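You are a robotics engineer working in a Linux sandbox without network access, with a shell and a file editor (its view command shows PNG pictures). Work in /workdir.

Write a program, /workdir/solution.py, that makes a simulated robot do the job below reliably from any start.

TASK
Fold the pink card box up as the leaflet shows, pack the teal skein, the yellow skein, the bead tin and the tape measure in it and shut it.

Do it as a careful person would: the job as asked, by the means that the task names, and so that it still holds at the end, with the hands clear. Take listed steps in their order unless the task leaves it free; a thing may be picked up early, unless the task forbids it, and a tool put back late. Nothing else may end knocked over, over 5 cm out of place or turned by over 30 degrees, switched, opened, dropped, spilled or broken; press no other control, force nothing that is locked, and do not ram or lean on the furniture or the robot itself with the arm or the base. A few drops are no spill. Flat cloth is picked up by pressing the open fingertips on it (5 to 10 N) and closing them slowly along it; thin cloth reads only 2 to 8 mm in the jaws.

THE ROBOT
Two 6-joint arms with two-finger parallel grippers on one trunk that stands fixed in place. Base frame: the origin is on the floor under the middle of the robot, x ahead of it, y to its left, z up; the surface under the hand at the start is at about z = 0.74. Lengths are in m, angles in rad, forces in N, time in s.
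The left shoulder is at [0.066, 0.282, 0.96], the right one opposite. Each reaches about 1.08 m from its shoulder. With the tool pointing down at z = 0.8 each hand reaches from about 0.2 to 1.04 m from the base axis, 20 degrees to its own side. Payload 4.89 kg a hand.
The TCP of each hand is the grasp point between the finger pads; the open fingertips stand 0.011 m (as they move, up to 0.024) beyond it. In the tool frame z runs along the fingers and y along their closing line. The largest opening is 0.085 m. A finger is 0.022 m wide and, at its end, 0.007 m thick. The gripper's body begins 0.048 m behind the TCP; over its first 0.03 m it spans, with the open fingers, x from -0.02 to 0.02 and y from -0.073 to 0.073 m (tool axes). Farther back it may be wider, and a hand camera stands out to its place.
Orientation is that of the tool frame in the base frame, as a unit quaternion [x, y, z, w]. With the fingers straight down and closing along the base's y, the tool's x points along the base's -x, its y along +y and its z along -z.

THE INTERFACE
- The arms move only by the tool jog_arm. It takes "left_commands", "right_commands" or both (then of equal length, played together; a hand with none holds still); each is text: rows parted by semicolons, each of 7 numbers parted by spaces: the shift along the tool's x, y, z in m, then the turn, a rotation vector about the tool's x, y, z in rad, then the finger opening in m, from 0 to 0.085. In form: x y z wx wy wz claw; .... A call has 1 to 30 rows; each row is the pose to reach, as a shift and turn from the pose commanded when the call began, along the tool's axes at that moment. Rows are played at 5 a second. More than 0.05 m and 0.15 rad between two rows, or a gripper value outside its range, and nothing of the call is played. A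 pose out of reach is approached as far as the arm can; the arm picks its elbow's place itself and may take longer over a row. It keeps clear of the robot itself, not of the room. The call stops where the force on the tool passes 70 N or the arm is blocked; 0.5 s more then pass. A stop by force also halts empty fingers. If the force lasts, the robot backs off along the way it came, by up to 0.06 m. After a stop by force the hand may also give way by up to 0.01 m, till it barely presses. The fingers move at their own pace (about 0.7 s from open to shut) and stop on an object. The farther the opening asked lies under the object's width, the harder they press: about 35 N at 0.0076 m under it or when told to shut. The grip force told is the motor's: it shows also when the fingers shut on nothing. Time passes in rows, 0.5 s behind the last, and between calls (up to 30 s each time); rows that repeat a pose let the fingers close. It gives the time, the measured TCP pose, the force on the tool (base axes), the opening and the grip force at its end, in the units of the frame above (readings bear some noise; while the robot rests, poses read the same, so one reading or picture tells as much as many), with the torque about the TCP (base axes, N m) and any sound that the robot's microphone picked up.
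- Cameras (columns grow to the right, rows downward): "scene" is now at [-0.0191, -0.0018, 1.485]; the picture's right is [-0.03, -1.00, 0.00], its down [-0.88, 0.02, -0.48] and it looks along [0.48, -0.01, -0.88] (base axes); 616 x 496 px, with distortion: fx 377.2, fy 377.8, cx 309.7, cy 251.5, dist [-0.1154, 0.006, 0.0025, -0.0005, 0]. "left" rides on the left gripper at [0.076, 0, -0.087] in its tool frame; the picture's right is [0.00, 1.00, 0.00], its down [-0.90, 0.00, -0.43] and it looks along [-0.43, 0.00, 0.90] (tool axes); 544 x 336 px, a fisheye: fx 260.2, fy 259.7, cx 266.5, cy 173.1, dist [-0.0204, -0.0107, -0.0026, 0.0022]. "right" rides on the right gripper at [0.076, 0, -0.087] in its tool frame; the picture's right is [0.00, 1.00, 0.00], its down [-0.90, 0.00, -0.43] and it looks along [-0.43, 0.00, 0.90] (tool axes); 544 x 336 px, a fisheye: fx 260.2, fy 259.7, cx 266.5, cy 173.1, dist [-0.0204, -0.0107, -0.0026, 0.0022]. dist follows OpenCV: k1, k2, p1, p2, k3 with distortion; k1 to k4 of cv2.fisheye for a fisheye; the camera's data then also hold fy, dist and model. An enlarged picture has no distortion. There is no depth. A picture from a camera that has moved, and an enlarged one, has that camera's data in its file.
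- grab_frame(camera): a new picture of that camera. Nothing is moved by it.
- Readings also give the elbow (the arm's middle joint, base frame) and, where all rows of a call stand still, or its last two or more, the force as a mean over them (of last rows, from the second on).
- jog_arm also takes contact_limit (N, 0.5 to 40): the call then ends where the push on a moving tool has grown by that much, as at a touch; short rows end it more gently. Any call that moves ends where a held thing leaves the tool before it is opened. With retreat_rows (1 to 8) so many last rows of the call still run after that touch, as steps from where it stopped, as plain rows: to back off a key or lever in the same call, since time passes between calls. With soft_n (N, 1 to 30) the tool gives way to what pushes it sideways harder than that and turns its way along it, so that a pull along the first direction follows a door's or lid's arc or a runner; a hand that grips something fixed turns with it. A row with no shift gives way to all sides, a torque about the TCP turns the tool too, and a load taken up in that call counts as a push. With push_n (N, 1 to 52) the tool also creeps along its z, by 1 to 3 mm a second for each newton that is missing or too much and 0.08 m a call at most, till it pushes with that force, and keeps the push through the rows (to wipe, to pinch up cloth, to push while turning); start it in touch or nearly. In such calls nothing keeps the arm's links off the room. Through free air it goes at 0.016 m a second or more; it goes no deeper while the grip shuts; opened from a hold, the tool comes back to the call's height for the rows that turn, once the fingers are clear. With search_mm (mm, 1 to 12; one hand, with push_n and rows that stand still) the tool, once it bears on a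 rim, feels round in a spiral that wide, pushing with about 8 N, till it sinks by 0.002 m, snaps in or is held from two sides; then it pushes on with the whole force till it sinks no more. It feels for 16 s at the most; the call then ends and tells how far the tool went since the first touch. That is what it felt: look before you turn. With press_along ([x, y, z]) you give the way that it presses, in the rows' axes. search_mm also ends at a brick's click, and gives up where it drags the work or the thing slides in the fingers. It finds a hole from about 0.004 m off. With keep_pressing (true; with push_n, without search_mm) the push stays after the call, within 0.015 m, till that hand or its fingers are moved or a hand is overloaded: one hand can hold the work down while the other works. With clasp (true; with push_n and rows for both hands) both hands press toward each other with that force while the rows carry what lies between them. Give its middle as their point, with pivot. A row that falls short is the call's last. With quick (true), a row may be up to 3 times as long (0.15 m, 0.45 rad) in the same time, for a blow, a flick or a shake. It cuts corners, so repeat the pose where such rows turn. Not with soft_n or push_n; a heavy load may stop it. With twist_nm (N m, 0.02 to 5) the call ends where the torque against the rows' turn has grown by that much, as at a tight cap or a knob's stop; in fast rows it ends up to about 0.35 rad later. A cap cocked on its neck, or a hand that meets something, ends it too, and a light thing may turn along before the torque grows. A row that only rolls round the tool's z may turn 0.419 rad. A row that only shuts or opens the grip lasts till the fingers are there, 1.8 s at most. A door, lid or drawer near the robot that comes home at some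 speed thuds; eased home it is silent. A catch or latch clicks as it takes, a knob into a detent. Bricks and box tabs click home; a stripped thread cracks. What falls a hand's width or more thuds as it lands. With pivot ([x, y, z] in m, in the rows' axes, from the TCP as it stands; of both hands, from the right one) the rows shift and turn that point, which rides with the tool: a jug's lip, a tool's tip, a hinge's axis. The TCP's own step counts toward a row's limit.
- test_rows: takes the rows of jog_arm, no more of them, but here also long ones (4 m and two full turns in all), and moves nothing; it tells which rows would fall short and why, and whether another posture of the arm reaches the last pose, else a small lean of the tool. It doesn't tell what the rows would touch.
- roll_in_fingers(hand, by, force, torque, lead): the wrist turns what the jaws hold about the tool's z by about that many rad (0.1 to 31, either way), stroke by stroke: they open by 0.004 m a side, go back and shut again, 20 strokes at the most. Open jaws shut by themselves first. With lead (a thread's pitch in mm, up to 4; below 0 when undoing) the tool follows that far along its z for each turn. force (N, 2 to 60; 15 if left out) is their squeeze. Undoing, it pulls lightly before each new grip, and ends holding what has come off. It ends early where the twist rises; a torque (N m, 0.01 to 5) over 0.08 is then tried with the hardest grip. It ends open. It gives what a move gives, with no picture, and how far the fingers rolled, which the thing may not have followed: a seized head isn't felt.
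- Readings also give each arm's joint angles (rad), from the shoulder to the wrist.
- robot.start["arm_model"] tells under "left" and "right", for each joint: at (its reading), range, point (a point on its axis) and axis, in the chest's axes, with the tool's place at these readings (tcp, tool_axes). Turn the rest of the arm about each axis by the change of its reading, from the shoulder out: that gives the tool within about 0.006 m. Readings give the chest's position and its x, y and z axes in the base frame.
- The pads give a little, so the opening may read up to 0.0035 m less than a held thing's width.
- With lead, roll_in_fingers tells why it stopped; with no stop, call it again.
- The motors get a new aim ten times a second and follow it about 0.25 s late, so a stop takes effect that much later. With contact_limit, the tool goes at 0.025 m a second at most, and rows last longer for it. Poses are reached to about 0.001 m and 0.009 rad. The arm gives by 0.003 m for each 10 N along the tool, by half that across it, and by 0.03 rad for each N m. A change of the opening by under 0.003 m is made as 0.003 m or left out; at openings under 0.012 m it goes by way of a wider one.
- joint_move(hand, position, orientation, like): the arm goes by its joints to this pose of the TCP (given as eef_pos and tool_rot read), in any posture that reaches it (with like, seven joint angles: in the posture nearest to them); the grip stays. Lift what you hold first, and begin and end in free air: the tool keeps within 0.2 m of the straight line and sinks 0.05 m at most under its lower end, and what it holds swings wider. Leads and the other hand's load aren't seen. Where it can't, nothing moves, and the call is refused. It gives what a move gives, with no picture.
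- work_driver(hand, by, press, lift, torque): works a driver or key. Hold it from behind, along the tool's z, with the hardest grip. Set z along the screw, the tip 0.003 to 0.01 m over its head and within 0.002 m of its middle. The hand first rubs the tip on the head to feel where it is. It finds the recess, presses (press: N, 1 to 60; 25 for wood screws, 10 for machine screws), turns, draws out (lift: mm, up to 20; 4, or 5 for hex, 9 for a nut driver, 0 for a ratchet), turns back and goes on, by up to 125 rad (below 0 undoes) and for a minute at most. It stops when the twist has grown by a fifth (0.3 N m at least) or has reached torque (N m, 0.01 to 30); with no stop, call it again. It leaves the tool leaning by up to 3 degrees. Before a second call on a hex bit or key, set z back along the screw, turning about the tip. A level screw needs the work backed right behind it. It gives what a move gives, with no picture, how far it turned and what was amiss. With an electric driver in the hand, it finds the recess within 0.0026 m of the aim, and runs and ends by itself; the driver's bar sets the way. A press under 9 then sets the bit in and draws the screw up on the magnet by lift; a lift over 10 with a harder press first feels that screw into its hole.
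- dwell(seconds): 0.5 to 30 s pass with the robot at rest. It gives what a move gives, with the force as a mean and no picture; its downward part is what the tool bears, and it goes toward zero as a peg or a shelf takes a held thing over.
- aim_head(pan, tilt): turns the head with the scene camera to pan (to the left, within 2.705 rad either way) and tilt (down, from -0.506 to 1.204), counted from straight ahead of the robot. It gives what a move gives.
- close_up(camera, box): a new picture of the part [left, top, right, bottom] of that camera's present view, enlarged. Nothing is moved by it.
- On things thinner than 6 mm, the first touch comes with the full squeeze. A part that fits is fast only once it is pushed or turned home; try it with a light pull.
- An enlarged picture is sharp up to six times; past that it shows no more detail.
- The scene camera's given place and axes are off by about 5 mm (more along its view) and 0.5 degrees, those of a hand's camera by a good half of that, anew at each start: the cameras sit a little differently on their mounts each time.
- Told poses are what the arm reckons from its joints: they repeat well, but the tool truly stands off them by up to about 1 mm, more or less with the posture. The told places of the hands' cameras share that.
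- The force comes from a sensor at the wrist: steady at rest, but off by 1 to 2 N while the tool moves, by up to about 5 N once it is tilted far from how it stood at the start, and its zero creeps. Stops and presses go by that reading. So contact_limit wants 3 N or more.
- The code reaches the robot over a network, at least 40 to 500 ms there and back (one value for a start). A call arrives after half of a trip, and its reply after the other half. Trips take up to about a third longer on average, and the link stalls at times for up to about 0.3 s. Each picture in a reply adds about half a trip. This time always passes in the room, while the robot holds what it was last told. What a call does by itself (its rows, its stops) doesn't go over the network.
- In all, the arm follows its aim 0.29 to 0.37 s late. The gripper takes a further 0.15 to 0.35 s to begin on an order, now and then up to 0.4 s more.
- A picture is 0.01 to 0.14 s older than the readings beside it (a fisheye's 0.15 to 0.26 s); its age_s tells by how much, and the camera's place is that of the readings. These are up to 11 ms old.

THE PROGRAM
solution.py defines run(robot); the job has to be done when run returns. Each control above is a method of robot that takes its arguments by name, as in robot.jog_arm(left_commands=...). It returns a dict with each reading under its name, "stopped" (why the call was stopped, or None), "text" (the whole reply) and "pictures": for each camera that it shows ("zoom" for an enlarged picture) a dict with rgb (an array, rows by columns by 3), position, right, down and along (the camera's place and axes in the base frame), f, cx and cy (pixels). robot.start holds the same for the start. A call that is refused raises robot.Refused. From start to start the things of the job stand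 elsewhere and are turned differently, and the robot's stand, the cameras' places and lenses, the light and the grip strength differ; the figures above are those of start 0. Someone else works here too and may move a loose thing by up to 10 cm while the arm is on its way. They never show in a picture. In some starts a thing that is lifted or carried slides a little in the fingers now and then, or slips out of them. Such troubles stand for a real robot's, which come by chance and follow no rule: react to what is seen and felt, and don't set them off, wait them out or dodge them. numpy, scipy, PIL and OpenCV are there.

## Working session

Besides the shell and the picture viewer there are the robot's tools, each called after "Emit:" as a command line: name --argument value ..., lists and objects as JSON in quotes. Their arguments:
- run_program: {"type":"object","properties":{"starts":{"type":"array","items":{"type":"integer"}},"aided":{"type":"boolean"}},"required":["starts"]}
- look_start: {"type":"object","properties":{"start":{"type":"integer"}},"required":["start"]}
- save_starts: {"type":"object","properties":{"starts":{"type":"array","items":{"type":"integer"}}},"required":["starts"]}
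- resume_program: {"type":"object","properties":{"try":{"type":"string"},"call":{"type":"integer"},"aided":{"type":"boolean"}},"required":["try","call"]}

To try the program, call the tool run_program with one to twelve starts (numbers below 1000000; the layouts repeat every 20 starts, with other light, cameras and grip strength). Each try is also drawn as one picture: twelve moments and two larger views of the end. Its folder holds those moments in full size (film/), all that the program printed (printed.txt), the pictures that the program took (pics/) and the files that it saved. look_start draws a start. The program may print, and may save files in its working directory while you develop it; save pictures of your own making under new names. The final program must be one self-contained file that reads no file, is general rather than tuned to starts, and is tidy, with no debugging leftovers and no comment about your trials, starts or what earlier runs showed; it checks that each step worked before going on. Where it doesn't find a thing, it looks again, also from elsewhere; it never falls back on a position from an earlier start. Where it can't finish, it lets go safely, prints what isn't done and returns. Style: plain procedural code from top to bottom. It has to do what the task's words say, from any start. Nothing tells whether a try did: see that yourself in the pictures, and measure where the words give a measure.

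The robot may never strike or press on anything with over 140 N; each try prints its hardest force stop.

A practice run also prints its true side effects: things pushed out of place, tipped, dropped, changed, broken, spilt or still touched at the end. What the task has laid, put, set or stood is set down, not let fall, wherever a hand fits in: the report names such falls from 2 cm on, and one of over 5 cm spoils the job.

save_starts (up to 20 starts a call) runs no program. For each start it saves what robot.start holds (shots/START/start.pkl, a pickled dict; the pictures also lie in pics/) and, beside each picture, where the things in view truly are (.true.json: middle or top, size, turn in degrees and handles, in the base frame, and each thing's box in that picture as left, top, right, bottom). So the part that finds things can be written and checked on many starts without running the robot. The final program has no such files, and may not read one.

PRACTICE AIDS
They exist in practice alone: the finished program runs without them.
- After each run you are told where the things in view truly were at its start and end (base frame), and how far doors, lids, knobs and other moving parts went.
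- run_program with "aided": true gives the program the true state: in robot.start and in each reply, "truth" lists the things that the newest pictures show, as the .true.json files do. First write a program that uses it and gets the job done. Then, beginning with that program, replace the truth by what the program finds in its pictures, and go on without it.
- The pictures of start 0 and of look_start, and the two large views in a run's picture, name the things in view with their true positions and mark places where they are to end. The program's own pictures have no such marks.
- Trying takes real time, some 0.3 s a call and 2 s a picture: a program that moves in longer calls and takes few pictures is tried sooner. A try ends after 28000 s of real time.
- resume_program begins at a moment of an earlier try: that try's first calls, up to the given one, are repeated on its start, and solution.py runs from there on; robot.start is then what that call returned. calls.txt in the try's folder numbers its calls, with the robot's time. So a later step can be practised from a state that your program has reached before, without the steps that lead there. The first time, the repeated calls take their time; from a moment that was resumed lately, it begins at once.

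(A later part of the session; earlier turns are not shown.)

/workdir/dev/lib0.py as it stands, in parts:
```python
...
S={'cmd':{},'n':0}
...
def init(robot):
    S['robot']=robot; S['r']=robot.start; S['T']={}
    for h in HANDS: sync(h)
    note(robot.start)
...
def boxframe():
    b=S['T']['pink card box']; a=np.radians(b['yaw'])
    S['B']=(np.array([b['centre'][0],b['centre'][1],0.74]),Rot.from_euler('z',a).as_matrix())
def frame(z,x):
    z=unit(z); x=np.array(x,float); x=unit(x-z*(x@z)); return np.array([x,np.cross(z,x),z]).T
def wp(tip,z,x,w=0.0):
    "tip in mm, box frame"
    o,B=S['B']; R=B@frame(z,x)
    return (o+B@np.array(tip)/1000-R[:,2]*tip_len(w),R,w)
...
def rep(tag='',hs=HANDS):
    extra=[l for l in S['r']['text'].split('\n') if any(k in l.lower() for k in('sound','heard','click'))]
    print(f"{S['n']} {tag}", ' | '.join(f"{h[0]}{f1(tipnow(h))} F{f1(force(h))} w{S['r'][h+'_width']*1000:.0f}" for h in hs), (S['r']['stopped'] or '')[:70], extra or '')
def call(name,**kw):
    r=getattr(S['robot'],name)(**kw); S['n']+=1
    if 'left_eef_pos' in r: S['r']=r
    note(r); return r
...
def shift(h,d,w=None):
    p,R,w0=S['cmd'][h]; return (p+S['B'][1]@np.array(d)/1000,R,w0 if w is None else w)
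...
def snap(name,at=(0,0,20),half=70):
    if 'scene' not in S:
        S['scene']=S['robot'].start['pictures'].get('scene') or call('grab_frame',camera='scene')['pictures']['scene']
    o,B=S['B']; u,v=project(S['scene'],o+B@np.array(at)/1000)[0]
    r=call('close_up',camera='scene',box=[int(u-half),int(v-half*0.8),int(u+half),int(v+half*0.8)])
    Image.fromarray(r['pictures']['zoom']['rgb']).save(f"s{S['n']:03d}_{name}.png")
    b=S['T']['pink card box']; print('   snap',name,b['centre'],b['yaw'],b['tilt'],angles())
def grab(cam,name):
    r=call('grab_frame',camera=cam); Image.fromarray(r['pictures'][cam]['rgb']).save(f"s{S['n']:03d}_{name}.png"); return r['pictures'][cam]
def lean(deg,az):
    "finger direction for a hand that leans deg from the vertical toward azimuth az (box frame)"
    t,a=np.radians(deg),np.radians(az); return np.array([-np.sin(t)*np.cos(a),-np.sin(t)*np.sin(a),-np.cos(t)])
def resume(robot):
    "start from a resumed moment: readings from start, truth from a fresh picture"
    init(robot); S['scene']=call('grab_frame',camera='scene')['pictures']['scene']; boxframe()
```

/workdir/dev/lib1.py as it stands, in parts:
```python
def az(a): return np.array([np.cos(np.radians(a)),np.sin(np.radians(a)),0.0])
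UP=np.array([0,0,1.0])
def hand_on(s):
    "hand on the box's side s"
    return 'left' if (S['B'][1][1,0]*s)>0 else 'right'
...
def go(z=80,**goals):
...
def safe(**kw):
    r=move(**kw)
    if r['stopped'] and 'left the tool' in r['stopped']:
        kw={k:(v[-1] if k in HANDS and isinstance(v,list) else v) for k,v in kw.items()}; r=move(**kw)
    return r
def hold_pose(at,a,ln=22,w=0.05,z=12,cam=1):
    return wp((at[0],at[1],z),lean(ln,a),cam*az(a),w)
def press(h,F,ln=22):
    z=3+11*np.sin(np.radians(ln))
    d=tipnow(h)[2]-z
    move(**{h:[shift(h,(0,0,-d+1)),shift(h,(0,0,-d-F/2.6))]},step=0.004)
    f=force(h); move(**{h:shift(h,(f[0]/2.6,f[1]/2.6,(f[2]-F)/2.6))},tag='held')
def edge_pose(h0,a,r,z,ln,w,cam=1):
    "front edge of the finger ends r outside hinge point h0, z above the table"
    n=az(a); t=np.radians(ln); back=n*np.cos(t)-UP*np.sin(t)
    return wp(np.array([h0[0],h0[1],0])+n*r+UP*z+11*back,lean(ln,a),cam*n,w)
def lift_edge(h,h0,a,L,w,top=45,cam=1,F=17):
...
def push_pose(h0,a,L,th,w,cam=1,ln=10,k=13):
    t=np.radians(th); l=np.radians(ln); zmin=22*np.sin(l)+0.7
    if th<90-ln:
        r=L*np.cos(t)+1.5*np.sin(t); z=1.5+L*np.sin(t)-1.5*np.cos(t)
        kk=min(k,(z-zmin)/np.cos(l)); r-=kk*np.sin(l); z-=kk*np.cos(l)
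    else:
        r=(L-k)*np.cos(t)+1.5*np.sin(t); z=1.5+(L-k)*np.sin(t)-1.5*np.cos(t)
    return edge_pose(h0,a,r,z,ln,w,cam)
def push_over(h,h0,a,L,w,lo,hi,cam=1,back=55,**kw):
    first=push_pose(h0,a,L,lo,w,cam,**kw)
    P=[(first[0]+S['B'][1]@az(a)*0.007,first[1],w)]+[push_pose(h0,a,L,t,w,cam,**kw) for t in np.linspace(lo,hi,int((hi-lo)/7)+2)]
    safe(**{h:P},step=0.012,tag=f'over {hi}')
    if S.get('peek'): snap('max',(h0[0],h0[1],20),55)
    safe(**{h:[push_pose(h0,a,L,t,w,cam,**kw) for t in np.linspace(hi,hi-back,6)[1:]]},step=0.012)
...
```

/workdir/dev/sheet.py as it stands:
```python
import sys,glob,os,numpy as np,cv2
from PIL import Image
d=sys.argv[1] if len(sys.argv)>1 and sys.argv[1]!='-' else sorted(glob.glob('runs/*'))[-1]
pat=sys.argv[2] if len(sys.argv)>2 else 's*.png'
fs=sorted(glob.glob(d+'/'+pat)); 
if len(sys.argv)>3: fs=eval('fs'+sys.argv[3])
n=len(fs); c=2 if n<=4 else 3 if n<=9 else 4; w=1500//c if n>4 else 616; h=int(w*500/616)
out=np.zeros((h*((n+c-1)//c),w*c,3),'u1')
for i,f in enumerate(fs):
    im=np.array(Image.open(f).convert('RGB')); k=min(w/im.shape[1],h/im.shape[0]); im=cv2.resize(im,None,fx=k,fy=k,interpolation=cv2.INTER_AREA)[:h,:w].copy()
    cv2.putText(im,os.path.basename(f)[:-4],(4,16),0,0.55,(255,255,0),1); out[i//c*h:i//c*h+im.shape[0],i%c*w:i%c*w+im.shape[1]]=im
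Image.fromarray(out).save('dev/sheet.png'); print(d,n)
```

```bash
cd /workdir; cat dev/e7.py; grep -a "snap" runs/011_start6/printed.txt | cut -c1-120; cat > dev/e9.py <<'EOF'
def run(robot):
    resume(robot)
    W=hand_on(1); h0=(81.5,0)
    snap('a',(60,0,20),70)
    def out():
        safe(**{W:[push_pose(h0,0,48.5,t,0.04) for t in np.linspace(130,50,10)]},step=0.012)
        snap('rest',(60,0,20),70)
    out()
    for hold,hi in((0,136),(0,136),(3,136),(10,136),(30,136),(0,145),(0,152)):
        safe(**{W:[push_pose(h0,0,48.5,t,0.04) for t in np.linspace(57,hi,12)]},step=0.012,tag=f'hold {hold} {hi}')
        if hold: call('dwell',seconds=hold); rep('dw',[W])
        snap('max',(60,0,20),70)
        out()
EOF
dev/mk e9
```

```text
def side():
    r=call('close_up',camera='scene',box=S['bx']); return S['T']['right side']['now']
def run(robot):
    init(robot); boxframe()
    V=lean(0,0)
    u,v=project(robot.start['pictures']['scene'],wp((125,0,5),V,(1,0,0))[0]+[0,0,-0.024])[0]; S['bx']=[int(u-45),int(v-36),int(u+45),int(v+36)]
    zl=lean(25,180); xl=(0,-1,0)
    move(left=wp((-40,0,60),zl,xl),right=wp((150,0,60),V,(1,0,0)))
    move(left=wp((-40,0,6),zl,xl))
    move(left=wp((-40,0,-7),zl,xl),step=0.002,tag='press')
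    for w,t0,cont in ((0,2,0),(0.03,2,0),(0.03,2,1),(0,5,1),(0.03,5,1)):
        def f(X,Z): return wp((X+11,0,Z+0.4),lean(t0,0),(1,0,0),w)
        print('w',w,'lean',t0,'cont',cont)
        move(right=[f(140,30)]*4)
        move(right=f(140,0))
        x0=123
        move(right=f(x0,0),step=0.002,tag='in')
        P=[f(x0-48.5*(1-np.cos(t)),48.5*np.sin(t)) for t in np.radians([3,6,9,12,15])]
        for p in ([P] if cont else P):
            move(right=p,step=0.003)
            rep(f'side={side()}',['right'])
        r=move(right=shift('right',(14,0,0)))
        if r['stopped']: move(right=shift('right',(10,0,0)))
        print('released',side())
        move(right=shift('right',(0,0,20)))
   snap end [0.528, 0.065, 0.741] -97.0 0 right back ear=-0.9 right front ear=-0.9 right side=97.1
```

Emit:
resume_program --try "012_start6" --call 7 --aided true

```text
start 6: the program ran to its end; ended at 116 s after 35 calls; force stops 0; side effects: kit box is still touched; picture: runs/014_start6/film.png
truly, at the start (base frame, m): pink card box middle [0.526, 0.064, 0.741], turned -97.0 degrees; skein middle [0.577, 0.389, 0.757], turned -176.0 degrees; pink card box inside top [0.528, 0.064, 0.743], turned -97.0 degrees; skein middle [0.576, 0.309, 0.757], turned 175.0 degrees; bead tin middle [0.589, -0.173, 0.756], turned -42.0 degrees; tape measure middle [0.527, -0.229, 0.754], turned -20.0 degrees; skein board middle [0.577, 0.349, 0.743], turned 179.0 degrees; notions board middle [0.557, -0.201, 0.743], turned -50.0 degrees; pink card box right back ear middle [0.598, -0.051, 0.741], turned to 0.0 degrees (shut 90.0, open 0.0); pink card box right lid wing middle [0.682, -0.05, 0.741], turned to 0.0 degrees (shut 90.0, open 0.0); pink card box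 right side middle [0.513, -0.041, 0.741], turned to -0.0 degrees (shut 90.0, open 0.0); pink card box left side middle [0.539, 0.169, 0.741], turned to -0.0 degrees (shut 90.0, open 0.0); pink card box left front ear middle [0.452, 0.18, 0.741], turned to -0.0 degrees (shut 90.0, open 0.0); pink card box left back ear middle [0.623, 0.159, 0.741], turned to 0.0 degrees (shut 90.0, open 0.0); pink card box right front ear middle [0.426, -0.03, 0.741], turned to -0.0 degrees (shut 90.0, open 0.0); pink card box back wall middle [0.611, 0.054, 0.741], turned to -0.0 degrees (shut 90.0, open 0.0)
truly, at the end (base frame, m): pink card box middle [0.527, 0.065, 0.741], turned -97.0 degrees; skein middle [0.577, 0.389, 0.757], turned -176.0 degrees; pink card box inside top [0.529, 0.065, 0.743], turned -97.0 degrees; skein middle [0.576, 0.309, 0.757], turned 175.0 degrees; bead tin middle [0.589, -0.173, 0.756], turned -42.0 degrees; tape measure middle [0.527, -0.229, 0.754], turned -20.0 degrees; pink card box right side middle [0.517, -0.019, 0.766], turned to 83.6 degrees (shut 90.0, open 0.0); pink card box left side middle [0.54, 0.17, 0.742], turned to 0.0 degrees (shut 90.0, open 0.0); pink card box right front ear middle [0.43, -0.012, 0.765], turned to -8.2 degrees (shut 90.0, open 0.0); pink card box front wall middle [0.442, 0.075, 0.742], turned to 0.0 degrees (shut 90.0, open 0.0); pink card box back wall middle [0.612, 0.055, 0.741], turned to 0.0 degrees (shut 90.0, open 0.0); pink card box right back ear middle [0.601, -0.032, 0.765], turned to -8.1 degrees (shut 90.0, open 0.0); pink card box left back ear middle [0.624, 0.16, 0.742], turned to 0.0 degrees (shut 90.0, open 0.0); pink card box left front ear middle [0.453, 0.18, 0.742], turned to 0.0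 degrees (shut 90.0, open 0.0); pink card box wall top middle [0.415, 0.079, 0.742], turned to -0.0 degrees (shut 90.0, open 0.0); pink card box inner wall middle [0.388, 0.082, 0.742], turned to -0.0 degrees (shut 90.0, open 0.0)
truly, parts that move: pink card box right back ear turns from 90 (shut) to 0 (open) degrees: 0 at the start, -19 to 0 on the way, -8.1 at the end; pink card box right lid wing turns from 90 (shut) to 0 (open) degrees: 0 at the start, 0 to 0 on the way, 0 at the end; pink card box right side turns from 90 (shut) to 0 (open) degrees: -0 at the start, -0 to 144.1 on the way, 83.6 at the end; pink card box left side turns from 90 (shut) to 0 (open) degrees: -0 at the start, -0 to -0 on the way, 0 at the end; pink card box left front ear turns from 90 (shut) to 0 (open) degrees: -0 at the start, -0 to -0 on the way, 0 at the end; pink card box left back ear turns from 90 (shut) to 0 (open) degrees: 0 at the start, 0 to 0 on the way, 0 at the end; pink card box right front ear turns from 90 (shut) to 0 (open) degrees: -0 at the start, -19 to -0 on the way, -8.2 at the end; pink card box back wall turns from 90 (shut) to 0 (open) degrees: -0 at the start, -0 to -0 on the way, 0 at the end
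   snap a [0.526, 0.065, 0.741] -97.0 0 right side=132.5
   snap rest [0.526, 0.065, 0.741] -97.0 0 right side=69.1
5 hold 0 136 r(68.9 -0.1 25.1) F(4.7 -0.2 2.2) w40  
   snap max [0.526, 0.065, 0.741] -97.0 0 right back ear=-1.7 right front ear=-1.7 right side=135.3
   snap rest [0.526, 0.065, 0.741] -97.0 0 right back ear=-1.3 right front ear=-1.3 right side=74.2
9 hold 0 136 r(68.5 -0.4 24.9) F(3.8 -0.9 2.4) w40  
   snap max [0.526, 0.065, 0.741] -97.0 0 right back ear=-1.6 right front ear=-1.6 right side=135.3
   snap rest [0.526, 0.065, 0.741] -97.0 0 right back ear=-1.3 right front ear=-1.3 right side=76.3
13 hold 3 136 r(68.6 -0.7 25.4) F(3.5 -1.0 1.4) w40  
14 dw r(68.5 -0.5 25.1) F(3.8 -1.5 1.3) w40  
   snap max [0.526, 0.065, 0.741] -97.0 0 right back ear=-2.2 right front ear=-2.3 right side=135.5
   snap rest [0.527, 0.065, 0.741] -97.0 0 right back ear=-1.3 right front ear=-1.3 right side=79.7
18 hold 10 136 r(68.8 -0.2 25.0) F(3.9 -0.9 1.4) w40  
19 dw r(68.7 -0.2 25.0) F(3.4 0.8 1.8) w40  
   snap max [0.527, 0.065, 0.741] -97.0 0 right back ear=-2.2 right front ear=-2.2 right side=135.5
   snap rest [0.527, 0.065, 0.741] -97.0 0 right back ear=-1.3 right front ear=-1.3 right side=80.5
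23 hold 30 136 r(68.7 -0.5 25.2) F(3.5 -0.2 2.4) w40  
24 dw r(68.5 -0.4 25.1) F(3.2 0.6 2.1) w40  
   snap max [0.527, 0.065, 0.741] -97.0 0 right back ear=-2.1 right front ear=-2.1 right side=135.4
   snap rest [0.527, 0.065, 0.741] -97.0 0 right back ear=-1.3 right front ear=-1.3 right side=80.5
28 hold 0 145 r(66.1 -0.1 22.7) F(9.0 -1.2 6.3) w40  
   snap max [0.527, 0.065, 0.741] -97.0 0 right back ear=-11.3 right front ear=-11.4 right side=140.7
   snap rest [0.527, 0.065, 0.741] -97.0 0 right back ear=-1.3 right front ear=-1.3 right side=82.1
32 hold 0 152 r(64.8 -0.1 21.1) F(13.8 -1.1 10.6) w41  
   snap max [0.527, 0.065, 0.741] -97.0 0 right back ear=-19.0 right front ear=-19.0 right side=144.1
   snap rest [0.527, 0.065, 0.741] -97.0 0 right back ear=-8.1 right front ear=-8.2 right side=83.6
```

```bash
cd /workdir; cut -c1-150 runs/004_start6/printed.txt | tail -22; echo; cut -c1-120 runs/011_start6/printed.txt | tail -40; tail -25 runs/011_start6/solution.py
```

```text
11 20 r(136.9 0.8 17.4) F(-0.3 -0.1 -0.6) w0  
   snap a20 [0.526, 0.065, 0.741] -97.0 0 right side=1.3
13 30 r(133.3 0.6 23.3) F(0.3 -0.7 -0.6) w0  
14 40 r(128.5 -0.0 27.7) F(-0.3 -0.2 -0.3) w0  
   snap a40 [0.526, 0.065, 0.741] -97.0 0 right side=1.3
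16 50 r(122.8 0.8 29.9) F(0.0 -0.4 -0.7) w0  
17 115 r(115.5 0.4 28.3) F(-0.2 -0.6 -0.5) w0  
18 105 r(104.8 0.6 28.1) F(-0.1 -0.8 -0.4) w0  
19 94.5 r(95.0 0.6 28.3) F(-0.1 -0.2 -0.6) w0  
   snap 90 [0.526, 0.065, 0.741] -97.0 0 right side=1.3
   snap rel [0.526, 0.065, 0.741] -97.0 0 right side=1.2
   snap rel2 [0.526, 0.065, 0.741] -97.0 0 right side=1.2
26 94.5 r(94.5 0.5 29.6) F(-0.2 -0.0 0.0) w0  
   snap over [0.526, 0.065, 0.741] -97.0 0 right side=1.2
   snap rel [0.526, 0.065, 0.741] -97.0 0 right side=1.2
31 80 r(80.2 0.0 29.9) F(0.3 -0.2 -0.6) w0  
   snap over [0.526, 0.065, 0.741] -97.0 0 right side=1.2
   snap rel [0.526, 0.065, 0.741] -97.0 0 right side=1.2
36 68 r(68.1 0.4 29.9) F(-0.1 -0.1 -0.1) w0  
   snap over [0.526, 0.065, 0.741] -97.0 0 right side=1.2
   snap rel [0.526, 0.065, 0.741] -97.0 0 right side=1.2
   snap rel2 [0.526, 0.064, 0.741] -97.0 0 right side=1.2

3 press l(-50.3 -0.0 3.4) F(0.3 -9.4 36.4) w0  
5 in r(139.1 -1.0 1.4) F(20.4 -0.2 4.3) w30  
7 side=30.3 r(131.9 -0.9 25.3) F(14.8 -0.7 4.7) w30  
9 side=45.4 r(123.9 -0.4 34.9) F(11.6 -0.6 7.6) w30  
11 side=18.4 r(143.3 -1.0 33.1) F(-0.5 -0.4 -0.5) w30  
13 side=55.9 r(117.0 -0.6 27.2) F(3.6 1.3 -0.7) w30  
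15 a=60 side=62.5 r(112.4 -0.8 30.3) F(2.5 1.4 -2.3) w30  
17 released side=47.3 r(122.2 -0.9 21.0) F(1.0 0.3 0.0) w30  
19 a=90 side=85.4 r(95.5 -0.9 36.3) F(3.1 0.9 -0.9) w30  
21 released side=51.1 r(120.1 -0.5 23.1) F(0.0 -0.1 -0.3) w30  
23 later side=51.4 r(120.2 -0.4 23.2) F(0.8 0.3 -0.1) w30  
25 a=105 side=100.5 r(86.3 -1.0 35.7) F(2.5 0.1 1.0) w30  
27 released side=61.8 r(113.3 -0.7 29.2) F(0.3 0.1 -0.3) w30  
29 a=120 side=115.4 r(77.2 -1.1 33.1) F(2.5 -0.4 1.6) w30  
31 held side=115.4 r(77.3 -1.0 32.8) F(2.3 0.2 1.1) w30  
33 released side=72.0 r(106.0 -1.1 34.3) F(-0.2 -0.0 -0.6) w30  
35 a=135 side=128.9 r(70.2 -0.8 28.2) F(1.7 -0.8 1.7) w30  
37 released side=83.9 r(97.1 -1.0 36.0) F(0.0 -0.9 -0.9) w30  
39 a=150 side=139.7 r(65.4 -0.5 23.4) F(5.6 -1.1 7.9) w30  
41 released side=97.0 r(88.6 -0.9 35.5) F(0.2 0.2 -0.5) w30  
43 later side=97.1 r(88.7 -0.9 35.5) F(0.7 0.6 -0.3) w30  
   snap end [0.528, 0.065, 0.741] -97.0 0 right back ear=-0.9 right front ear=-0.9 right side=97.1
    move(left=wp((-50,0,6),zl,xl))
    move(left=wp((-50,0,-10),zl,xl),step=0.002,tag='press')
    def xz(X,Z,t=5): return wp((X+11,0,Z+0.4),lean(t,0),(1,0,0),0.03)
    f=xz
    move(right=f(140,0)); move(right=f(121,0),step=0.002,tag='in')
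    path=[f(121-48.5*(1-np.cos(t)),48.5*np.sin(t)) for t in np.radians([3,6,9,12,16,22,28])]
    move(right=path,step=0.003); rep(f'side={side()}',['right'])
    def at(a,r=34):
        t=np.radians(a); return f(81.5+r*np.cos(t)+1.5*np.sin(t),1.5+r*np.sin(t)-1.5*np.cos(t),10)
    if S['T']['right side']['now']<10: return
    move(right=[f(113,28),f(109,32)],step=0.003); rep(f'side={side()}',['right'])
    move(right=f(132,32),step=0.01); rep(f'side={side()}',['right'])
    move(right=[f(134,3),f(120,6),at(40),at(50)],step=0.01); rep(f'side={side()}',['right'])
    lo=40
    for a in (60,90,105,120,135,150):
        move(right=[at(b) for b in np.linspace(max(lo,50),a,6)],step=0.006); rep(f'a={a} side={side()}',['right'])
        if a==120:
            call('dwell',seconds=10); rep(f'held side={side()}',['right'])
        lo=a-50
        r=move(right=[at(b) for b in np.linspace(a,max(lo,35),6)],step=0.006)
        if r['stopped']: move(right=at(max(lo,35)),step=0.006)
        rep(f'released side={side()}',['right'])
        if a in(90,150):
            call('dwell',seconds=20); rep(f'later side={side()}',['right'])
    snap('end')
```

```bash
cd /workdir
python3 - <<'EOF'
s=open('dev/lib1.py').read()
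i=s.index('def push_over')
s=s[:i]+'''def push_over(h,h0,a,L,w,lo,hi,cam=1,hold=4,**kw):
    first=push_pose(h0,a,L,lo,w,cam,**kw)
    P=[(first[0]+S['B'][1]@az(a)*0.007,first[1],w)]+[push_pose(h0,a,L,t,w,cam,**kw) for t in np.linspace(lo,hi,int((hi-lo)/7)+2)]
    safe(**{h:P},step=0.012,tag=f'over {hi}')
    if hold: call('dwell',seconds=hold)
    if S.get('peek'): snap('max',(h0[0],h0[1],20),55)
    end=max(0.6*hi-5,30)
    P=[push_pose(h0,a,L,t,w,cam,**kw) for t in np.linspace(hi,end,7)[1:]]
    safe(**{h:P+[(P[-1][0]+S['B'][1]@az(a)*0.022,P[-1][1],w)]},step=0.012)
def ear_pose(sx,sy,al,r=38,z=14,out=0,tilt=8):
    t=np.radians(al); Q=Rot.from_euler('y',sx*tilt,degrees=True).as_matrix()
    d=Q@np.array([-sx*np.sin(t),sy*np.cos(t),0]); n=Q@np.array([sx*np.cos(t),sy*np.sin(t),0])
    R=frame(lean(12,90*sy)+np.array([-sx*0.14,0,0]),(sx,0,0))
    pts=np.array([[x,y,-b] for xs,ys,b in((11,4,0),(11,6,4),(7.5,11,6.5)) for x in(-xs,xs) for y in(-ys,ys)])@R.T
    return wp(np.array([sx*81.5,sy*58,1.5])+Q@UP*z+d*r+n*(1.5+out+(-(pts@n)).max()),R[:,2],R[:,0],0.0)
def fold_ear(h,sx,sy,hi,hold=4):
    safe(**{h:[ear_pose(sx,sy,t) for t in np.linspace(0,hi,16)]},step=0.012,tag=f'ear {hi}')
    call('dwell',seconds=hold)
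    if S.get('peek'): snap('max',(sx*60,sy*50,20),55)
    safe(**{h:[ear_pose(sx,sy,t) for t in np.linspace(hi,40,8)[1:]]+[ear_pose(sx,sy,0,out=25)]},step=0.02)
def jaws(o,i,X=0,cam=1):
    "outer and inner pad tips in the box's (Y,z) plane"
    o,i=np.array(o,float),np.array(i,float); d=i-o; w=np.linalg.norm(d); d/=w; m=(o+i)/2
    return wp((X,m[0],m[1]),(0,d[1],-d[0]),(cam,0,0),w/1000)
'''
open('dev/lib1.py','w').write(s)
EOF
cat > dev/e10.py <<'EOF'
def run(robot):
    init(robot); boxframe(); S['peek']=1
    for s in (1,-1):
        W,H=hand_on(s),hand_on(-s); a=90-90*s; h0=(81.5*s,0)
        go(**{H:hold_pose((-30*s,0),a+180,w=0.03),W:edge_pose(h0,a,58,10,5,0.04)})
        press(H,32)
        lift_edge(W,h0,a,48.5,0.04)
        push_over(W,h0,a,48.5,0.04,16,140)
        snap('side',(60*s,0,20),70); boxframe()
        for sy in(-1,1):
            safe(**{W:ear_pose(s,sy,0,out=25)})
            fold_ear(W,s,sy,140)
            snap('ear',(60*s,0,20),70); boxframe()
        safe(**{H:shift(H,(0,0,20))})
    go(**{h:wp((200*s,0,150),lean(0,0),(s,0,0)) for s,h in((1,hand_on(1)),(-1,hand_on(-1)))})
    snap('end',(0,0,20),60)
EOF
dev/mk e10
```

```text
(no output)
```

Emit:
run_program --starts '[6]' --aided true

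```text
start 6: the program ran to its end; ended at 125 s after 54 calls; force stops 0; side effects: none; picture: runs/015_start6/film.png
truly, at the start (base frame, m): pink card box middle [0.526, 0.064, 0.741], turned -97.0 degrees; skein middle [0.577, 0.389, 0.757], turned -176.0 degrees; pink card box inside top [0.528, 0.064, 0.743], turned -97.0 degrees; skein middle [0.576, 0.309, 0.757], turned 175.0 degrees; bead tin middle [0.589, -0.173, 0.756], turned -42.0 degrees; tape measure middle [0.527, -0.229, 0.754], turned -20.0 degrees; skein board middle [0.577, 0.349, 0.743], turned 179.0 degrees; notions board middle [0.557, -0.201, 0.743], turned -50.0 degrees; pink card box right back ear middle [0.598, -0.051, 0.741], turned to 0.0 degrees (shut 90.0, open 0.0); pink card box right lid wing middle [0.682, -0.05, 0.741], turned to 0.0 degrees (shut 90.0, open 0.0); pink card box right side middle [0.513, -0.041, 0.741], turned to -0.0 degrees (shut 90.0, open 0.0); pink card box left side middle [0.539, 0.169, 0.741], turned to -0.0 degrees (shut 90.0, open 0.0); pink card box left front ear middle [0.452, 0.18, 0.741], turned to -0.0 degrees (shut 90.0, open 0.0); pink card box left back ear middle [0.623, 0.159, 0.741], turned to 0.0 degrees (shut 90.0, open 0.0); pink card box right front ear middle [0.426, -0.03, 0.741], turned to -0.0 degrees (shut 90.0, open 0.0); pink card box back wall middle [0.611, 0.054, 0.741], turned to -0.0 degrees (shut 90.0, open 0.0)
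truly, at the end (base frame, m): pink card box middle [0.525, 0.065, 0.742], turned -97.0 degrees; skein middle [0.577, 0.389, 0.757], turned -176.0 degrees; pink card box inside top [0.527, 0.065, 0.743], turned -97.0 degrees; skein middle [0.576, 0.309, 0.757], turned 175.0 degrees; bead tin middle [0.589, -0.173, 0.756], turned -42.0 degrees; tape measure middle [0.527, -0.229, 0.754], turned -20.0 degrees; pink card box right side middle [0.515, -0.022, 0.765], turned to 74.8 degrees (shut 90.0, open 0.0); pink card box left side middle [0.536, 0.152, 0.765], turned to 75.5 degrees (shut 90.0, open 0.0); skein board middle [0.577, 0.349, 0.743], turned 179.0 degrees; notions board middle [0.557, -0.201, 0.743], turned -50.0 degrees; pink card box right back ear middle [0.58, -0.004, 0.772], turned to 80.5 degrees (shut 90.0, open 0.0); pink card box left back ear middle [0.595, 0.119, 0.771], turned to 80.3 degrees (shut 90.0, open 0.0); pink card box right front ear middle [0.455, 0.013, 0.772], turned to 79.4 degrees (shut 90.0, open 0.0); pink card box left front ear middle [0.47, 0.132, 0.772], turned to 79.7 degrees (shut 90.0, open 0.0); pink card box left lid wing middle [0.705, 0.138, 0.742], turned to 0.0 degrees (shut 90.0, open 0.0); pink card box right lid wing middle [0.682, -0.049, 0.742], turned to 0.0 degrees (shut 90.0, open 0.0)
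truly, parts that move: pink card box right back ear turns from 90 (shut) to 0 (open) degrees: 0 at the start, -0.9 to 139.6 on the way, 80.5 at the end; pink card box right lid wing turns from 90 (shut) to 0 (open) degrees: 0 at the start, 0 to 0 on the way, 0 at the end; pink card box right side turns from 90 (shut) to 0 (open) degrees: -0 at the start, -0 to 134.7 on the way, 74.8 at the end; pink card box left side turns from 90 (shut) to 0 (open) degrees: -0 at the start, -0 to 136.1 on the way, 75.5 at the end; pink card box left front ear turns from 90 (shut) to 0 (open) degrees: -0 at the start, -3.4 to 137.9 on the way, 79.7 at the end; pink card box left back ear turns from 90 (shut) to 0 (open) degrees: 0 at the start, -3.4 to 138.9 on the way, 80.3 at the end; pink card box right front ear turns from 90 (shut) to 0 (open) degrees: -0 at the start, -1 to 137.2 on the way, 79.4 at the end; pink card box back wall turns from 90 (shut) to 0 (open) degrees: -0 at the start, -0 to -0 on the way, -0 at the end
l(-30.0 0.5 6.8) F(1.5 -2.5 31.9) w31  
4 in r(139.1 -0.4 1.9) F(15.9 -0.6 4.0) w40  
5 lifted r(124.0 -0.3 34.6) F(12.9 -0.9 8.2) w40  
7 over 140 r(67.2 -0.4 25.5) F(2.3 1.3 3.1) w40  
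   snap max [0.526, 0.066, 0.741] -97.0 0 right back ear=-0.9 right front ear=-0.9 right side=134.7
   snap side [0.526, 0.066, 0.741] -97.0 0 right back ear=-0.9 right front ear=-1.0 right side=77.7
13 ear 140 r(49.1 -37.9 20.2) F(-0.7 -0.7 -0.3) w0  
   snap max [0.526, 0.066, 0.741] -97.0 0 right back ear=-0.9 right front ear=137.2 right side=78.7
   snap ear [0.526, 0.066, 0.741] -97.0 0 right back ear=-0.9 right front ear=79.4 right side=75.3
19 ear 140 r(48.9 37.4 20.1) F(-0.8 0.5 -0.2) w0  
   snap max [0.526, 0.066, 0.741] -97.0 0 right back ear=139.3 right front ear=79.4 right side=77.6
   snap ear [0.526, 0.066, 0.741] -97.0 0 right back ear=80.5 right front ear=79.4 right side=74.8
24  l(-28.4 -1.9 14.3) F(-0.0 -0.7 0.6) w28 stopped in row 1 (left hand): the held thing left the tool; the comman 
29 held r(30.1 -0.3 6.6) F(1.2 -1.2 31.2) w31  
30 in l(-139.4 -0.2 1.6) F(-17.2 -1.5 2.4) w40  
31 lifted l(-124.5 0.1 34.7) F(-12.5 -2.0 7.4) w40  
33 over 140 l(-66.7 -0.0 25.6) F(-3.6 -1.2 5.2) w40  
   snap max [0.526, 0.065, 0.741] -97.0 0 left back ear=-3.4 left front ear=-3.4 left side=136.1 right back ear=80.5 right front ear=79.4 right side=74.8
   snap side [0.526, 0.065, 0.741] -97.0 0 left back ear=-1.1 left front ear=-1.1 left side=78.6 right back ear=80.5 right front ear=79.4 right side=74.8
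39 ear 140 l(-49.1 -38.2 20.2) F(0.1 -1.4 0.2) w0  
   snap max [0.526, 0.065, 0.741] -97.0 0 left back ear=-1.1 left front ear=137.8 left side=78.9 right back ear=80.5 right front ear=79.4 right side=74.8
   snap ear [0.526, 0.065, 0.741] -97.0 0 left back ear=-1.1 left front ear=79.7 left side=75.5 right back ear=80.5 right front ear=79.4 right side=74.8
45 ear 140 l(-49.0 38.2 20.2) F(0.7 0.3 0.1) w0  
   snap max [0.526, 0.065, 0.741] -97.0 0 left back ear=138.7 left front ear=79.7 left side=78.6 right back ear=80.5 right front ear=79.4 right side=74.8
   snap ear [0.526, 0.065, 0.741] -97.0 0 left back ear=80.3 left front ear=79.7 left side=75.5 right back ear=80.5 right front ear=79.4 right side=74.8
50  r(30.1 -2.4 12.6) F(0.0 0.6 -0.7) w30 stopped in row 1 (right hand): the held thing left the tool; the comma 
   snap end [0.525, 0.065, 0.742] -97.0 0 left back ear=80.3 left front ear=79.7 left side=75.5 right back ear=80.5 right front ear=79.4 right side=74.8
```

```bash
cd /workdir; cat > dev/e11.py <<'EOF'
def run(robot):
    resume(robot); S['peek']=1
    W,H=hand_on(1),hand_on(-1)
    h0=(0,-113)
    go(z=90,**{H:hold_pose((-10,15),150,w=0.03),W:edge_pose(h0,270,60,10,5,0.036)})
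    press(H,32)
    lift_edge(W,h0,270,49.5,0.036)
    snap('lift',(0,-110,20),70)
    push_over(W,h0,270,49.5,0.036,16,150)
    snap('inner',(0,-110,20),70); boxframe()
EOF
dev/mk e11
```

```text
(no output)
```

Emit:
resume_program --try "015_start6" --call 54 --aided true

```text
start 6: the program ran to its end; ended at 156 s after 13 calls; force stops 0; side effects: kit box is still touched; picture: runs/016_start6/film.png
truly, at the start (base frame, m): pink card box middle [0.526, 0.064, 0.741], turned -97.0 degrees; skein middle [0.577, 0.389, 0.757], turned -176.0 degrees; pink card box inside top [0.528, 0.064, 0.743], turned -97.0 degrees; skein middle [0.576, 0.309, 0.757], turned 175.0 degrees; bead tin middle [0.589, -0.173, 0.756], turned -42.0 degrees; tape measure middle [0.527, -0.229, 0.754], turned -20.0 degrees; skein board middle [0.577, 0.349, 0.743], turned 179.0 degrees; notions board middle [0.557, -0.201, 0.743], turned -50.0 degrees; pink card box right back ear middle [0.598, -0.051, 0.741], turned to 0.0 degrees (shut 90.0, open 0.0); pink card box right lid wing middle [0.682, -0.05, 0.741], turned to 0.0 degrees (shut 90.0, open 0.0); pink card box right side middle [0.513, -0.041, 0.741], turned to -0.0 degrees (shut 90.0, open 0.0); pink card box left side middle [0.539, 0.169, 0.741], turned to -0.0 degrees (shut 90.0, open 0.0); pink card box left front ear middle [0.452, 0.18, 0.741], turned to -0.0 degrees (shut 90.0, open 0.0); pink card box left back ear middle [0.623, 0.159, 0.741], turned to 0.0 degrees (shut 90.0, open 0.0); pink card box right front ear middle [0.426, -0.03, 0.741], turned to -0.0 degrees (shut 90.0, open 0.0); pink card box back wall middle [0.611, 0.054, 0.741], turned to -0.0 degrees (shut 90.0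, open 0.0)
truly, at the end (base frame, m): pink card box middle [0.528, 0.064, 0.741], turned -97.0 degrees; skein middle [0.577, 0.389, 0.757], turned -176.0 degrees; pink card box inside top [0.53, 0.064, 0.743], turned -97.0 degrees; skein middle [0.576, 0.309, 0.757], turned 175.0 degrees; bead tin middle [0.589, -0.173, 0.756], turned -42.0 degrees; tape measure middle [0.527, -0.229, 0.754], turned -20.0 degrees; pink card box inner wall middle [0.41, 0.078, 0.766], turned to 82.2 degrees (shut 90.0, open 0.0); pink card box left back ear middle [0.598, 0.118, 0.771], turned to 80.3 degrees (shut 90.0, open 0.0); pink card box wall top middle [0.416, 0.078, 0.742], turned to 1.4 degrees (shut 90.0, open 0.0); pink card box left side middle [0.539, 0.151, 0.765], turned to 75.5 degrees (shut 90.0, open 0.0); pink card box back wall middle [0.613, 0.054, 0.741], turned to 0.0 degrees (shut 90.0, open 0.0); pink card box left front ear middle [0.472, 0.131, 0.772], turned to 79.7 degrees (shut 90.0, open 0.0); pink card box front wall middle [0.443, 0.074, 0.742], turned to 0.5 degrees (shut 90.0, open 0.0); pink card box right back ear middle [0.583, -0.005, 0.772], turned to 80.5 degrees (shut 90.0, open 0.0); pink card box right side middle [0.517, -0.023, 0.765], turned to 74.8 degrees (shut 90.0, open 0.0); pink card box right front ear middle [0.458, 0.012, 0.772], turned to 79.3 degrees (shut 90.0, open 0.0)
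truly, parts that move: pink card box right back ear turns from 90 (shut) to 0 (open) degrees: 0 at the start, -0.9 to 139.6 on the way, 80.5 at the end; pink card box right lid wing turns from 90 (shut) to 0 (open) degrees: 0 at the start, 0 to 0 on the way, 0 at the end; pink card box right side turns from 90 (shut) to 0 (open) degrees: -0 at the start, -0 to 134.7 on the way, 74.8 at the end; pink card box left side turns from 90 (shut) to 0 (open) degrees: -0 at the start, -0 to 136.1 on the way, 75.5 at the end; pink card box left front ear turns from 90 (shut) to 0 (open) degrees: -0 at the start, -3.4 to 137.9 on the way, 79.7 at the end; pink card box left back ear turns from 90 (shut) to 0 (open) degrees: 0 at the start, -3.4 to 138.9 on the way, 80.3 at the end; pink card box right front ear turns from 90 (shut) to 0 (open) degrees: -0 at the start, -1 to 137.2 on the way, 79.3 at the end; pink card box back wall turns from 90 (shut) to 0 (open) degrees: -0 at the start, -0 to -0 on the way, 0 at the end
4 held l(-8.8 14.1 6.9) F(-1.9 -1.4 31.4) w31  
5 in r(1.3 -171.3 1.3) F(-1.1 -14.4 4.2) w37  
6 lifted r(0.9 -156.0 33.8) F(0.5 -13.5 8.6) w36  
   snap lift [0.528, 0.064, 0.741] -97.0 0 inner wall=11.4 left back ear=80.3 left front ear=79.7 left side=75.5 right back ear=80.5 right front ear=79.3 right side=74.8
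9 over 150 r(0.5 -93.3 19.3) F(-0.1 -3.0 1.3) w36  
   snap max [0.528, 0.064, 0.741] -97.0 0 front wall=1.8 inner wall=142.1 left back ear=80.3 left front ear=79.7 left side=75.5 right back ear=80.5 right front ear=79.3 right side=74.8 wall top=9.4
   snap inner [0.528, 0.064, 0.741] -97.0 0 inner wall=82.2 left back ear=80.3 left front ear=79.7 left side=75.5 right back ear=80.5 right front ear=79.3 right side=74.8 wall top=1.4
```

```bash
cd /workdir; cat > dev/e12.py <<'EOF'
def run(robot):
    resume(robot); S['peek']=1
    W,H=hand_on(1),hand_on(-1)
    p,R,w=S['cmd'][H]; S['cmd'][H]=(p-UP*0.012,R,0.03)
    h0=(0,-61.5)
    safe(**{W:[shift(W,(0,-10,0)),edge_pose(h0,270,75,6,5,0.036)]},step=0.02)
    lift_edge(W,h0,270,56.7,0.036)
    snap('lift',(0,-90,20),70)
    push_over(W,h0,270,50,0.036,16,94)
    snap('front',(0,-90,20),70); boxframe()
    go(z=110,**{W:jaws((-115,20),(-115+70*np.cos(0.6),20+70*np.sin(0.6)+30))})
    snap('jaws',(0,-70,40),70)
EOF
sed -i 's/    go(z=110.*//; s/    snap(.jaws.*//' dev/e12.py; dev/mk e12
```

```text
(no output)
```

Emit:
resume_program --try "016_start6" --call 67 --aided true

```text
start 6: the program ran to its end; ended at 178 s after 11 calls; force stops 0; side effects: kit box is still touched; picture: runs/017_start6/film.png
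truly, at the start (base frame, m): pink card box middle [0.526, 0.064, 0.741], turned -97.0 degrees; skein middle [0.577, 0.389, 0.757], turned -176.0 degrees; pink card box inside top [0.528, 0.064, 0.743], turned -97.0 degrees; skein middle [0.576, 0.309, 0.757], turned 175.0 degrees; bead tin middle [0.589, -0.173, 0.756], turned -42.0 degrees; tape measure middle [0.527, -0.229, 0.754], turned -20.0 degrees; skein board middle [0.577, 0.349, 0.743], turned 179.0 degrees; notions board middle [0.557, -0.201, 0.743], turned -50.0 degrees; pink card box right back ear middle [0.598, -0.051, 0.741], turned to 0.0 degrees (shut 90.0, open 0.0); pink card box right lid wing middle [0.682, -0.05, 0.741], turned to 0.0 degrees (shut 90.0, open 0.0); pink card box right side middle [0.513, -0.041, 0.741], turned to -0.0 degrees (shut 90.0, open 0.0); pink card box left side middle [0.539, 0.169, 0.741], turned to -0.0 degrees (shut 90.0, open 0.0); pink card box left front ear middle [0.452, 0.18, 0.741], turned to -0.0 degrees (shut 90.0, open 0.0); pink card box left back ear middle [0.623, 0.159, 0.741], turned to 0.0 degrees (shut 90.0, open 0.0); pink card box right front ear middle [0.426, -0.03, 0.741], turned to -0.0 degrees (shut 90.0, open 0.0); pink card box back wall middle [0.611, 0.054, 0.741], turned to -0.0 degrees (shut 90.0, open 0.0)
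truly, at the end (base frame, m): pink card box middle [0.529, 0.064, 0.741], turned -96.0 degrees; skein middle [0.577, 0.389, 0.757], turned -176.0 degrees; skein middle [0.576, 0.309, 0.757], turned 175.0 degrees; tape measure middle [0.527, -0.229, 0.754], turned -20.0 degrees; pink card box wall top middle [0.431, 0.075, 0.777], turned to 0.7 degrees (shut 90.0, open 0.0); pink card box inner wall middle [0.443, 0.074, 0.799], turned to 80.6 degrees (shut 90.0, open 0.0); pink card box front wall middle [0.451, 0.073, 0.758], turned to 44.2 degrees (shut 90.0, open 0.0); pink card box left back ear middle [0.599, 0.119, 0.772], turned to 80.3 degrees (shut 90.0, open 0.0); pink card box left side middle [0.539, 0.152, 0.765], turned to 74.3 degrees (shut 90.0, open 0.0); pink card box back wall middle [0.615, 0.055, 0.741], turned to 0.0 degrees (shut 90.0, open 0.0); pink card box left front ear middle [0.473, 0.131, 0.772], turned to 79.7 degrees (shut 90.0, open 0.0); pink card box right back ear middle [0.585, -0.005, 0.772], turned to 80.5 degrees (shut 90.0, open 0.0); pink card box right side middle [0.52, -0.024, 0.765], turned to 73.4 degrees (shut 90.0, open 0.0); pink card box lid middle [0.695, 0.046, 0.742], turned to -0.0 degrees (shut 90.0, open 0.0); pink card box left lid wing middle [0.708, 0.139, 0.742], turned to 0.0 degrees (shut 90.0, open 0.0); pink card box right lid wing middle [0.687, -0.049, 0.742], turned to 0.0 degrees (shut 90.0, open 0.0)
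truly, parts that move: pink card box right back ear turns from 90 (shut) to 0 (open) degrees: 0 at the start, 0 to 80.5 on the way, 80.5 at the end; pink card box right lid wing turns from 90 (shut) to 0 (open) degrees: 0 at the start, 0 to 0 on the way, 0 at the end; pink card box right side turns from 90 (shut) to 0 (open) degrees: -0 at the start, -0 to 74.8 on the way, 73.4 at the end; pink card box left side turns from 90 (shut) to 0 (open) degrees: -0 at the start, -0 to 75.5 on the way, 74.3 at the end; pink card box left front ear turns from 90 (shut) to 0 (open) degrees: -0 at the start, -0 to 86.3 on the way, 79.7 at the end; pink card box left back ear turns from 90 (shut) to 0 (open) degrees: 0 at the start, 0 to 80.3 on the way, 80.3 at the end; pink card box right front ear turns from 90 (shut) to 0 (open) degrees: -0 at the start, -0 to 86.2 on the way, 79.4 at the end; pink card box back wall turns from 90 (shut) to 0 (open) degrees: -0 at the start, -0 to -0 on the way, 0 at the end
3 in r(0.4 -127.4 0.9) F(1.6 -15.8 2.0) w36  
4 lifted r(0.3 -108.8 39.9) F(1.7 -10.0 5.9) w36  
   snap lift [0.529, 0.064, 0.741] -97.0 0 front wall=19.6 inner wall=82.5 left back ear=80.3 left front ear=79.7 left side=75.5 right back ear=80.5 right front ear=79.3 right side=74.8 wall top=1.4
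7 over 94 r(0.2 -78.9 36.6) F(0.5 -20.3 0.6) w36  
   snap max [0.529, 0.064, 0.741] -96.0 0 front wall=80.0 inner wall=80.2 left back ear=80.3 left front ear=86.3 left side=74.3 right back ear=80.5 right front ear=86.2 right side=73.4 wall top=-1.4
   snap front [0.529, 0.064, 0.741] -96.0 0 front wall=44.2 inner wall=80.6 left back ear=80.3 left front ear=79.7 left side=74.3 right back ear=80.5 right front ear=79.4 right side=73.4 wall top=0.7
```

```bash
cd /workdir; python3 dev/sheet.py; ls runs/017_start6/film
```

```text
runs/017_start6 3
00_124s.png
01_133s.png
02_133s.png
03_141s.png
04_149s.png
05_149s.png
06_156s.png
07_156s.png
08_166s.png
09_175s.png
10_175s.png
11_178s.png
```

View /workdir/dev/sheet.png

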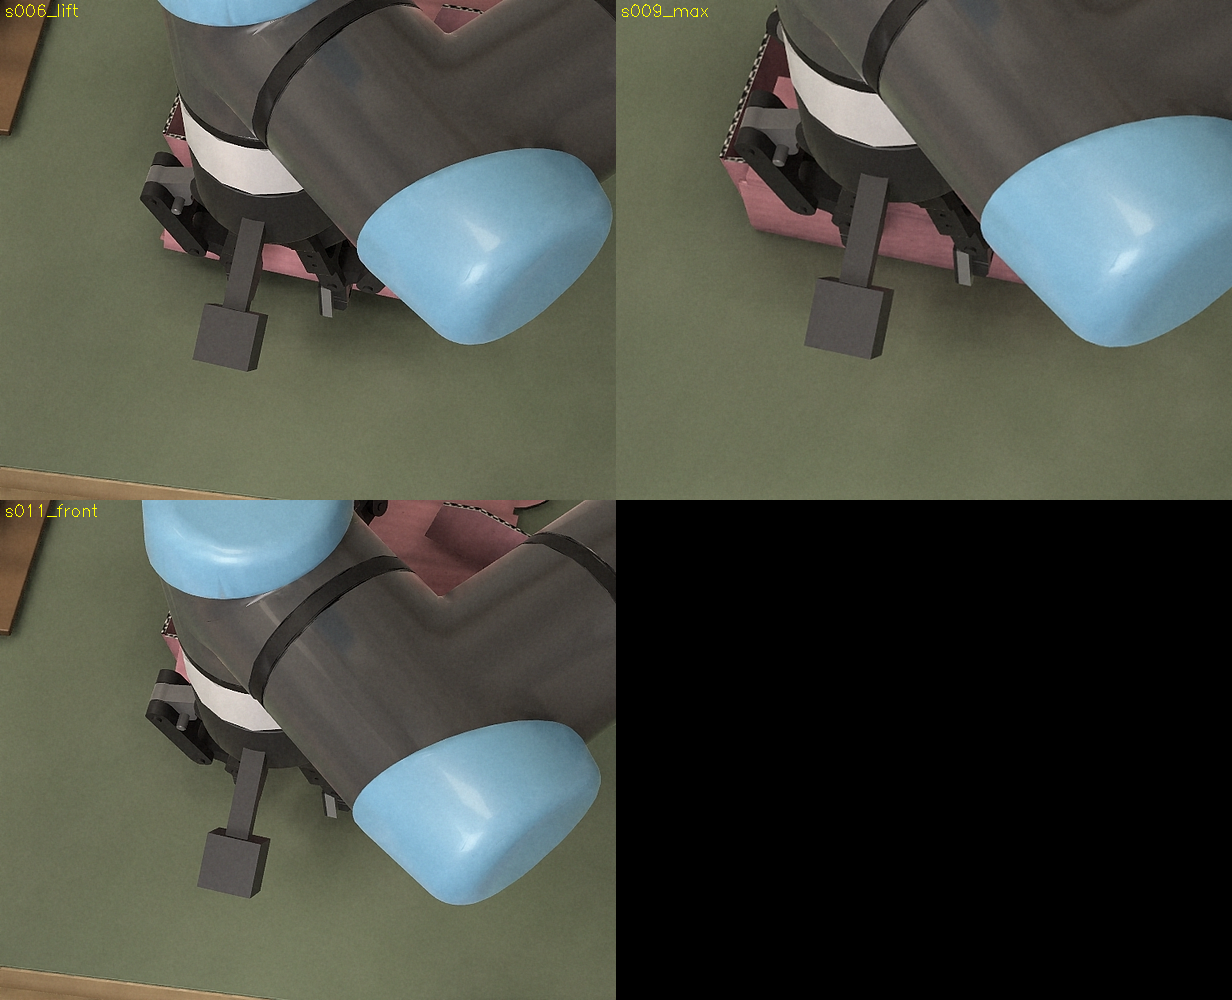

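```bash
cd /workdir; cat >> dev/lib1.py <<'EOF'
def look(h,name):
    grab(h,name); b=S['T']['pink card box']; print('   look',name,b['centre'],b['yaw'],b['tilt'],angles())
def short():
    T=S['T']; g=lambda k:T[k]['now'] if k in T else None
    return f"front {g('front wall')} top {g('wall top')} inner {g('inner wall')} sides {g('left side')} {g('right side')} fears {g('left front ear')} {g('right front ear')} bears {g('left back ear')} {g('right back ear')} back {g('back wall')} lid {g('lid')} flap {g('lid flap')} wings {g('left lid wing')} {g('right lid wing')}"
def angles(): return short().replace('None','?')
EOF
cat > dev/e12.py <<'EOF'
def run(robot):
    resume(robot)
    W,H=hand_on(1),hand_on(-1)
    h0=(0,-61.5)
    safe(**{H:shift(H,(0,0,20))})
    go(z=80,**{H:hold_pose((0,33),90,ln=28,w=0.0,z=14)}); press(H,36,28)
    safe(**{W:[shift(W,(0,-10,0)),edge_pose(h0,270,75,6,5,0.036)]},step=0.02)
    lift_edge(W,h0,270,56.7,0.036)
    look(H,'lift')
    L=50;w=0.036
    safe(**{W:[edge_pose(h0,270,62,4.5,10,w)]+[push_pose(h0,270,L,t,w) for t in np.linspace(16,65,8)]},step=0.012)
    for t in (72,80,88,96):
        safe(**{W:push_pose(h0,270,L,t,w)},step=0.004); rep(str(t)); look(H,f'p{t}')
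    call('dwell',seconds=3)
    safe(**{W:[push_pose(h0,270,L,t,w) for t in np.linspace(90,40,6)]+[edge_pose(h0,270,70,20,10,w)]},step=0.012)
    look(H,'rest')
EOF
dev/mk e12
```

```text
(no output)
```

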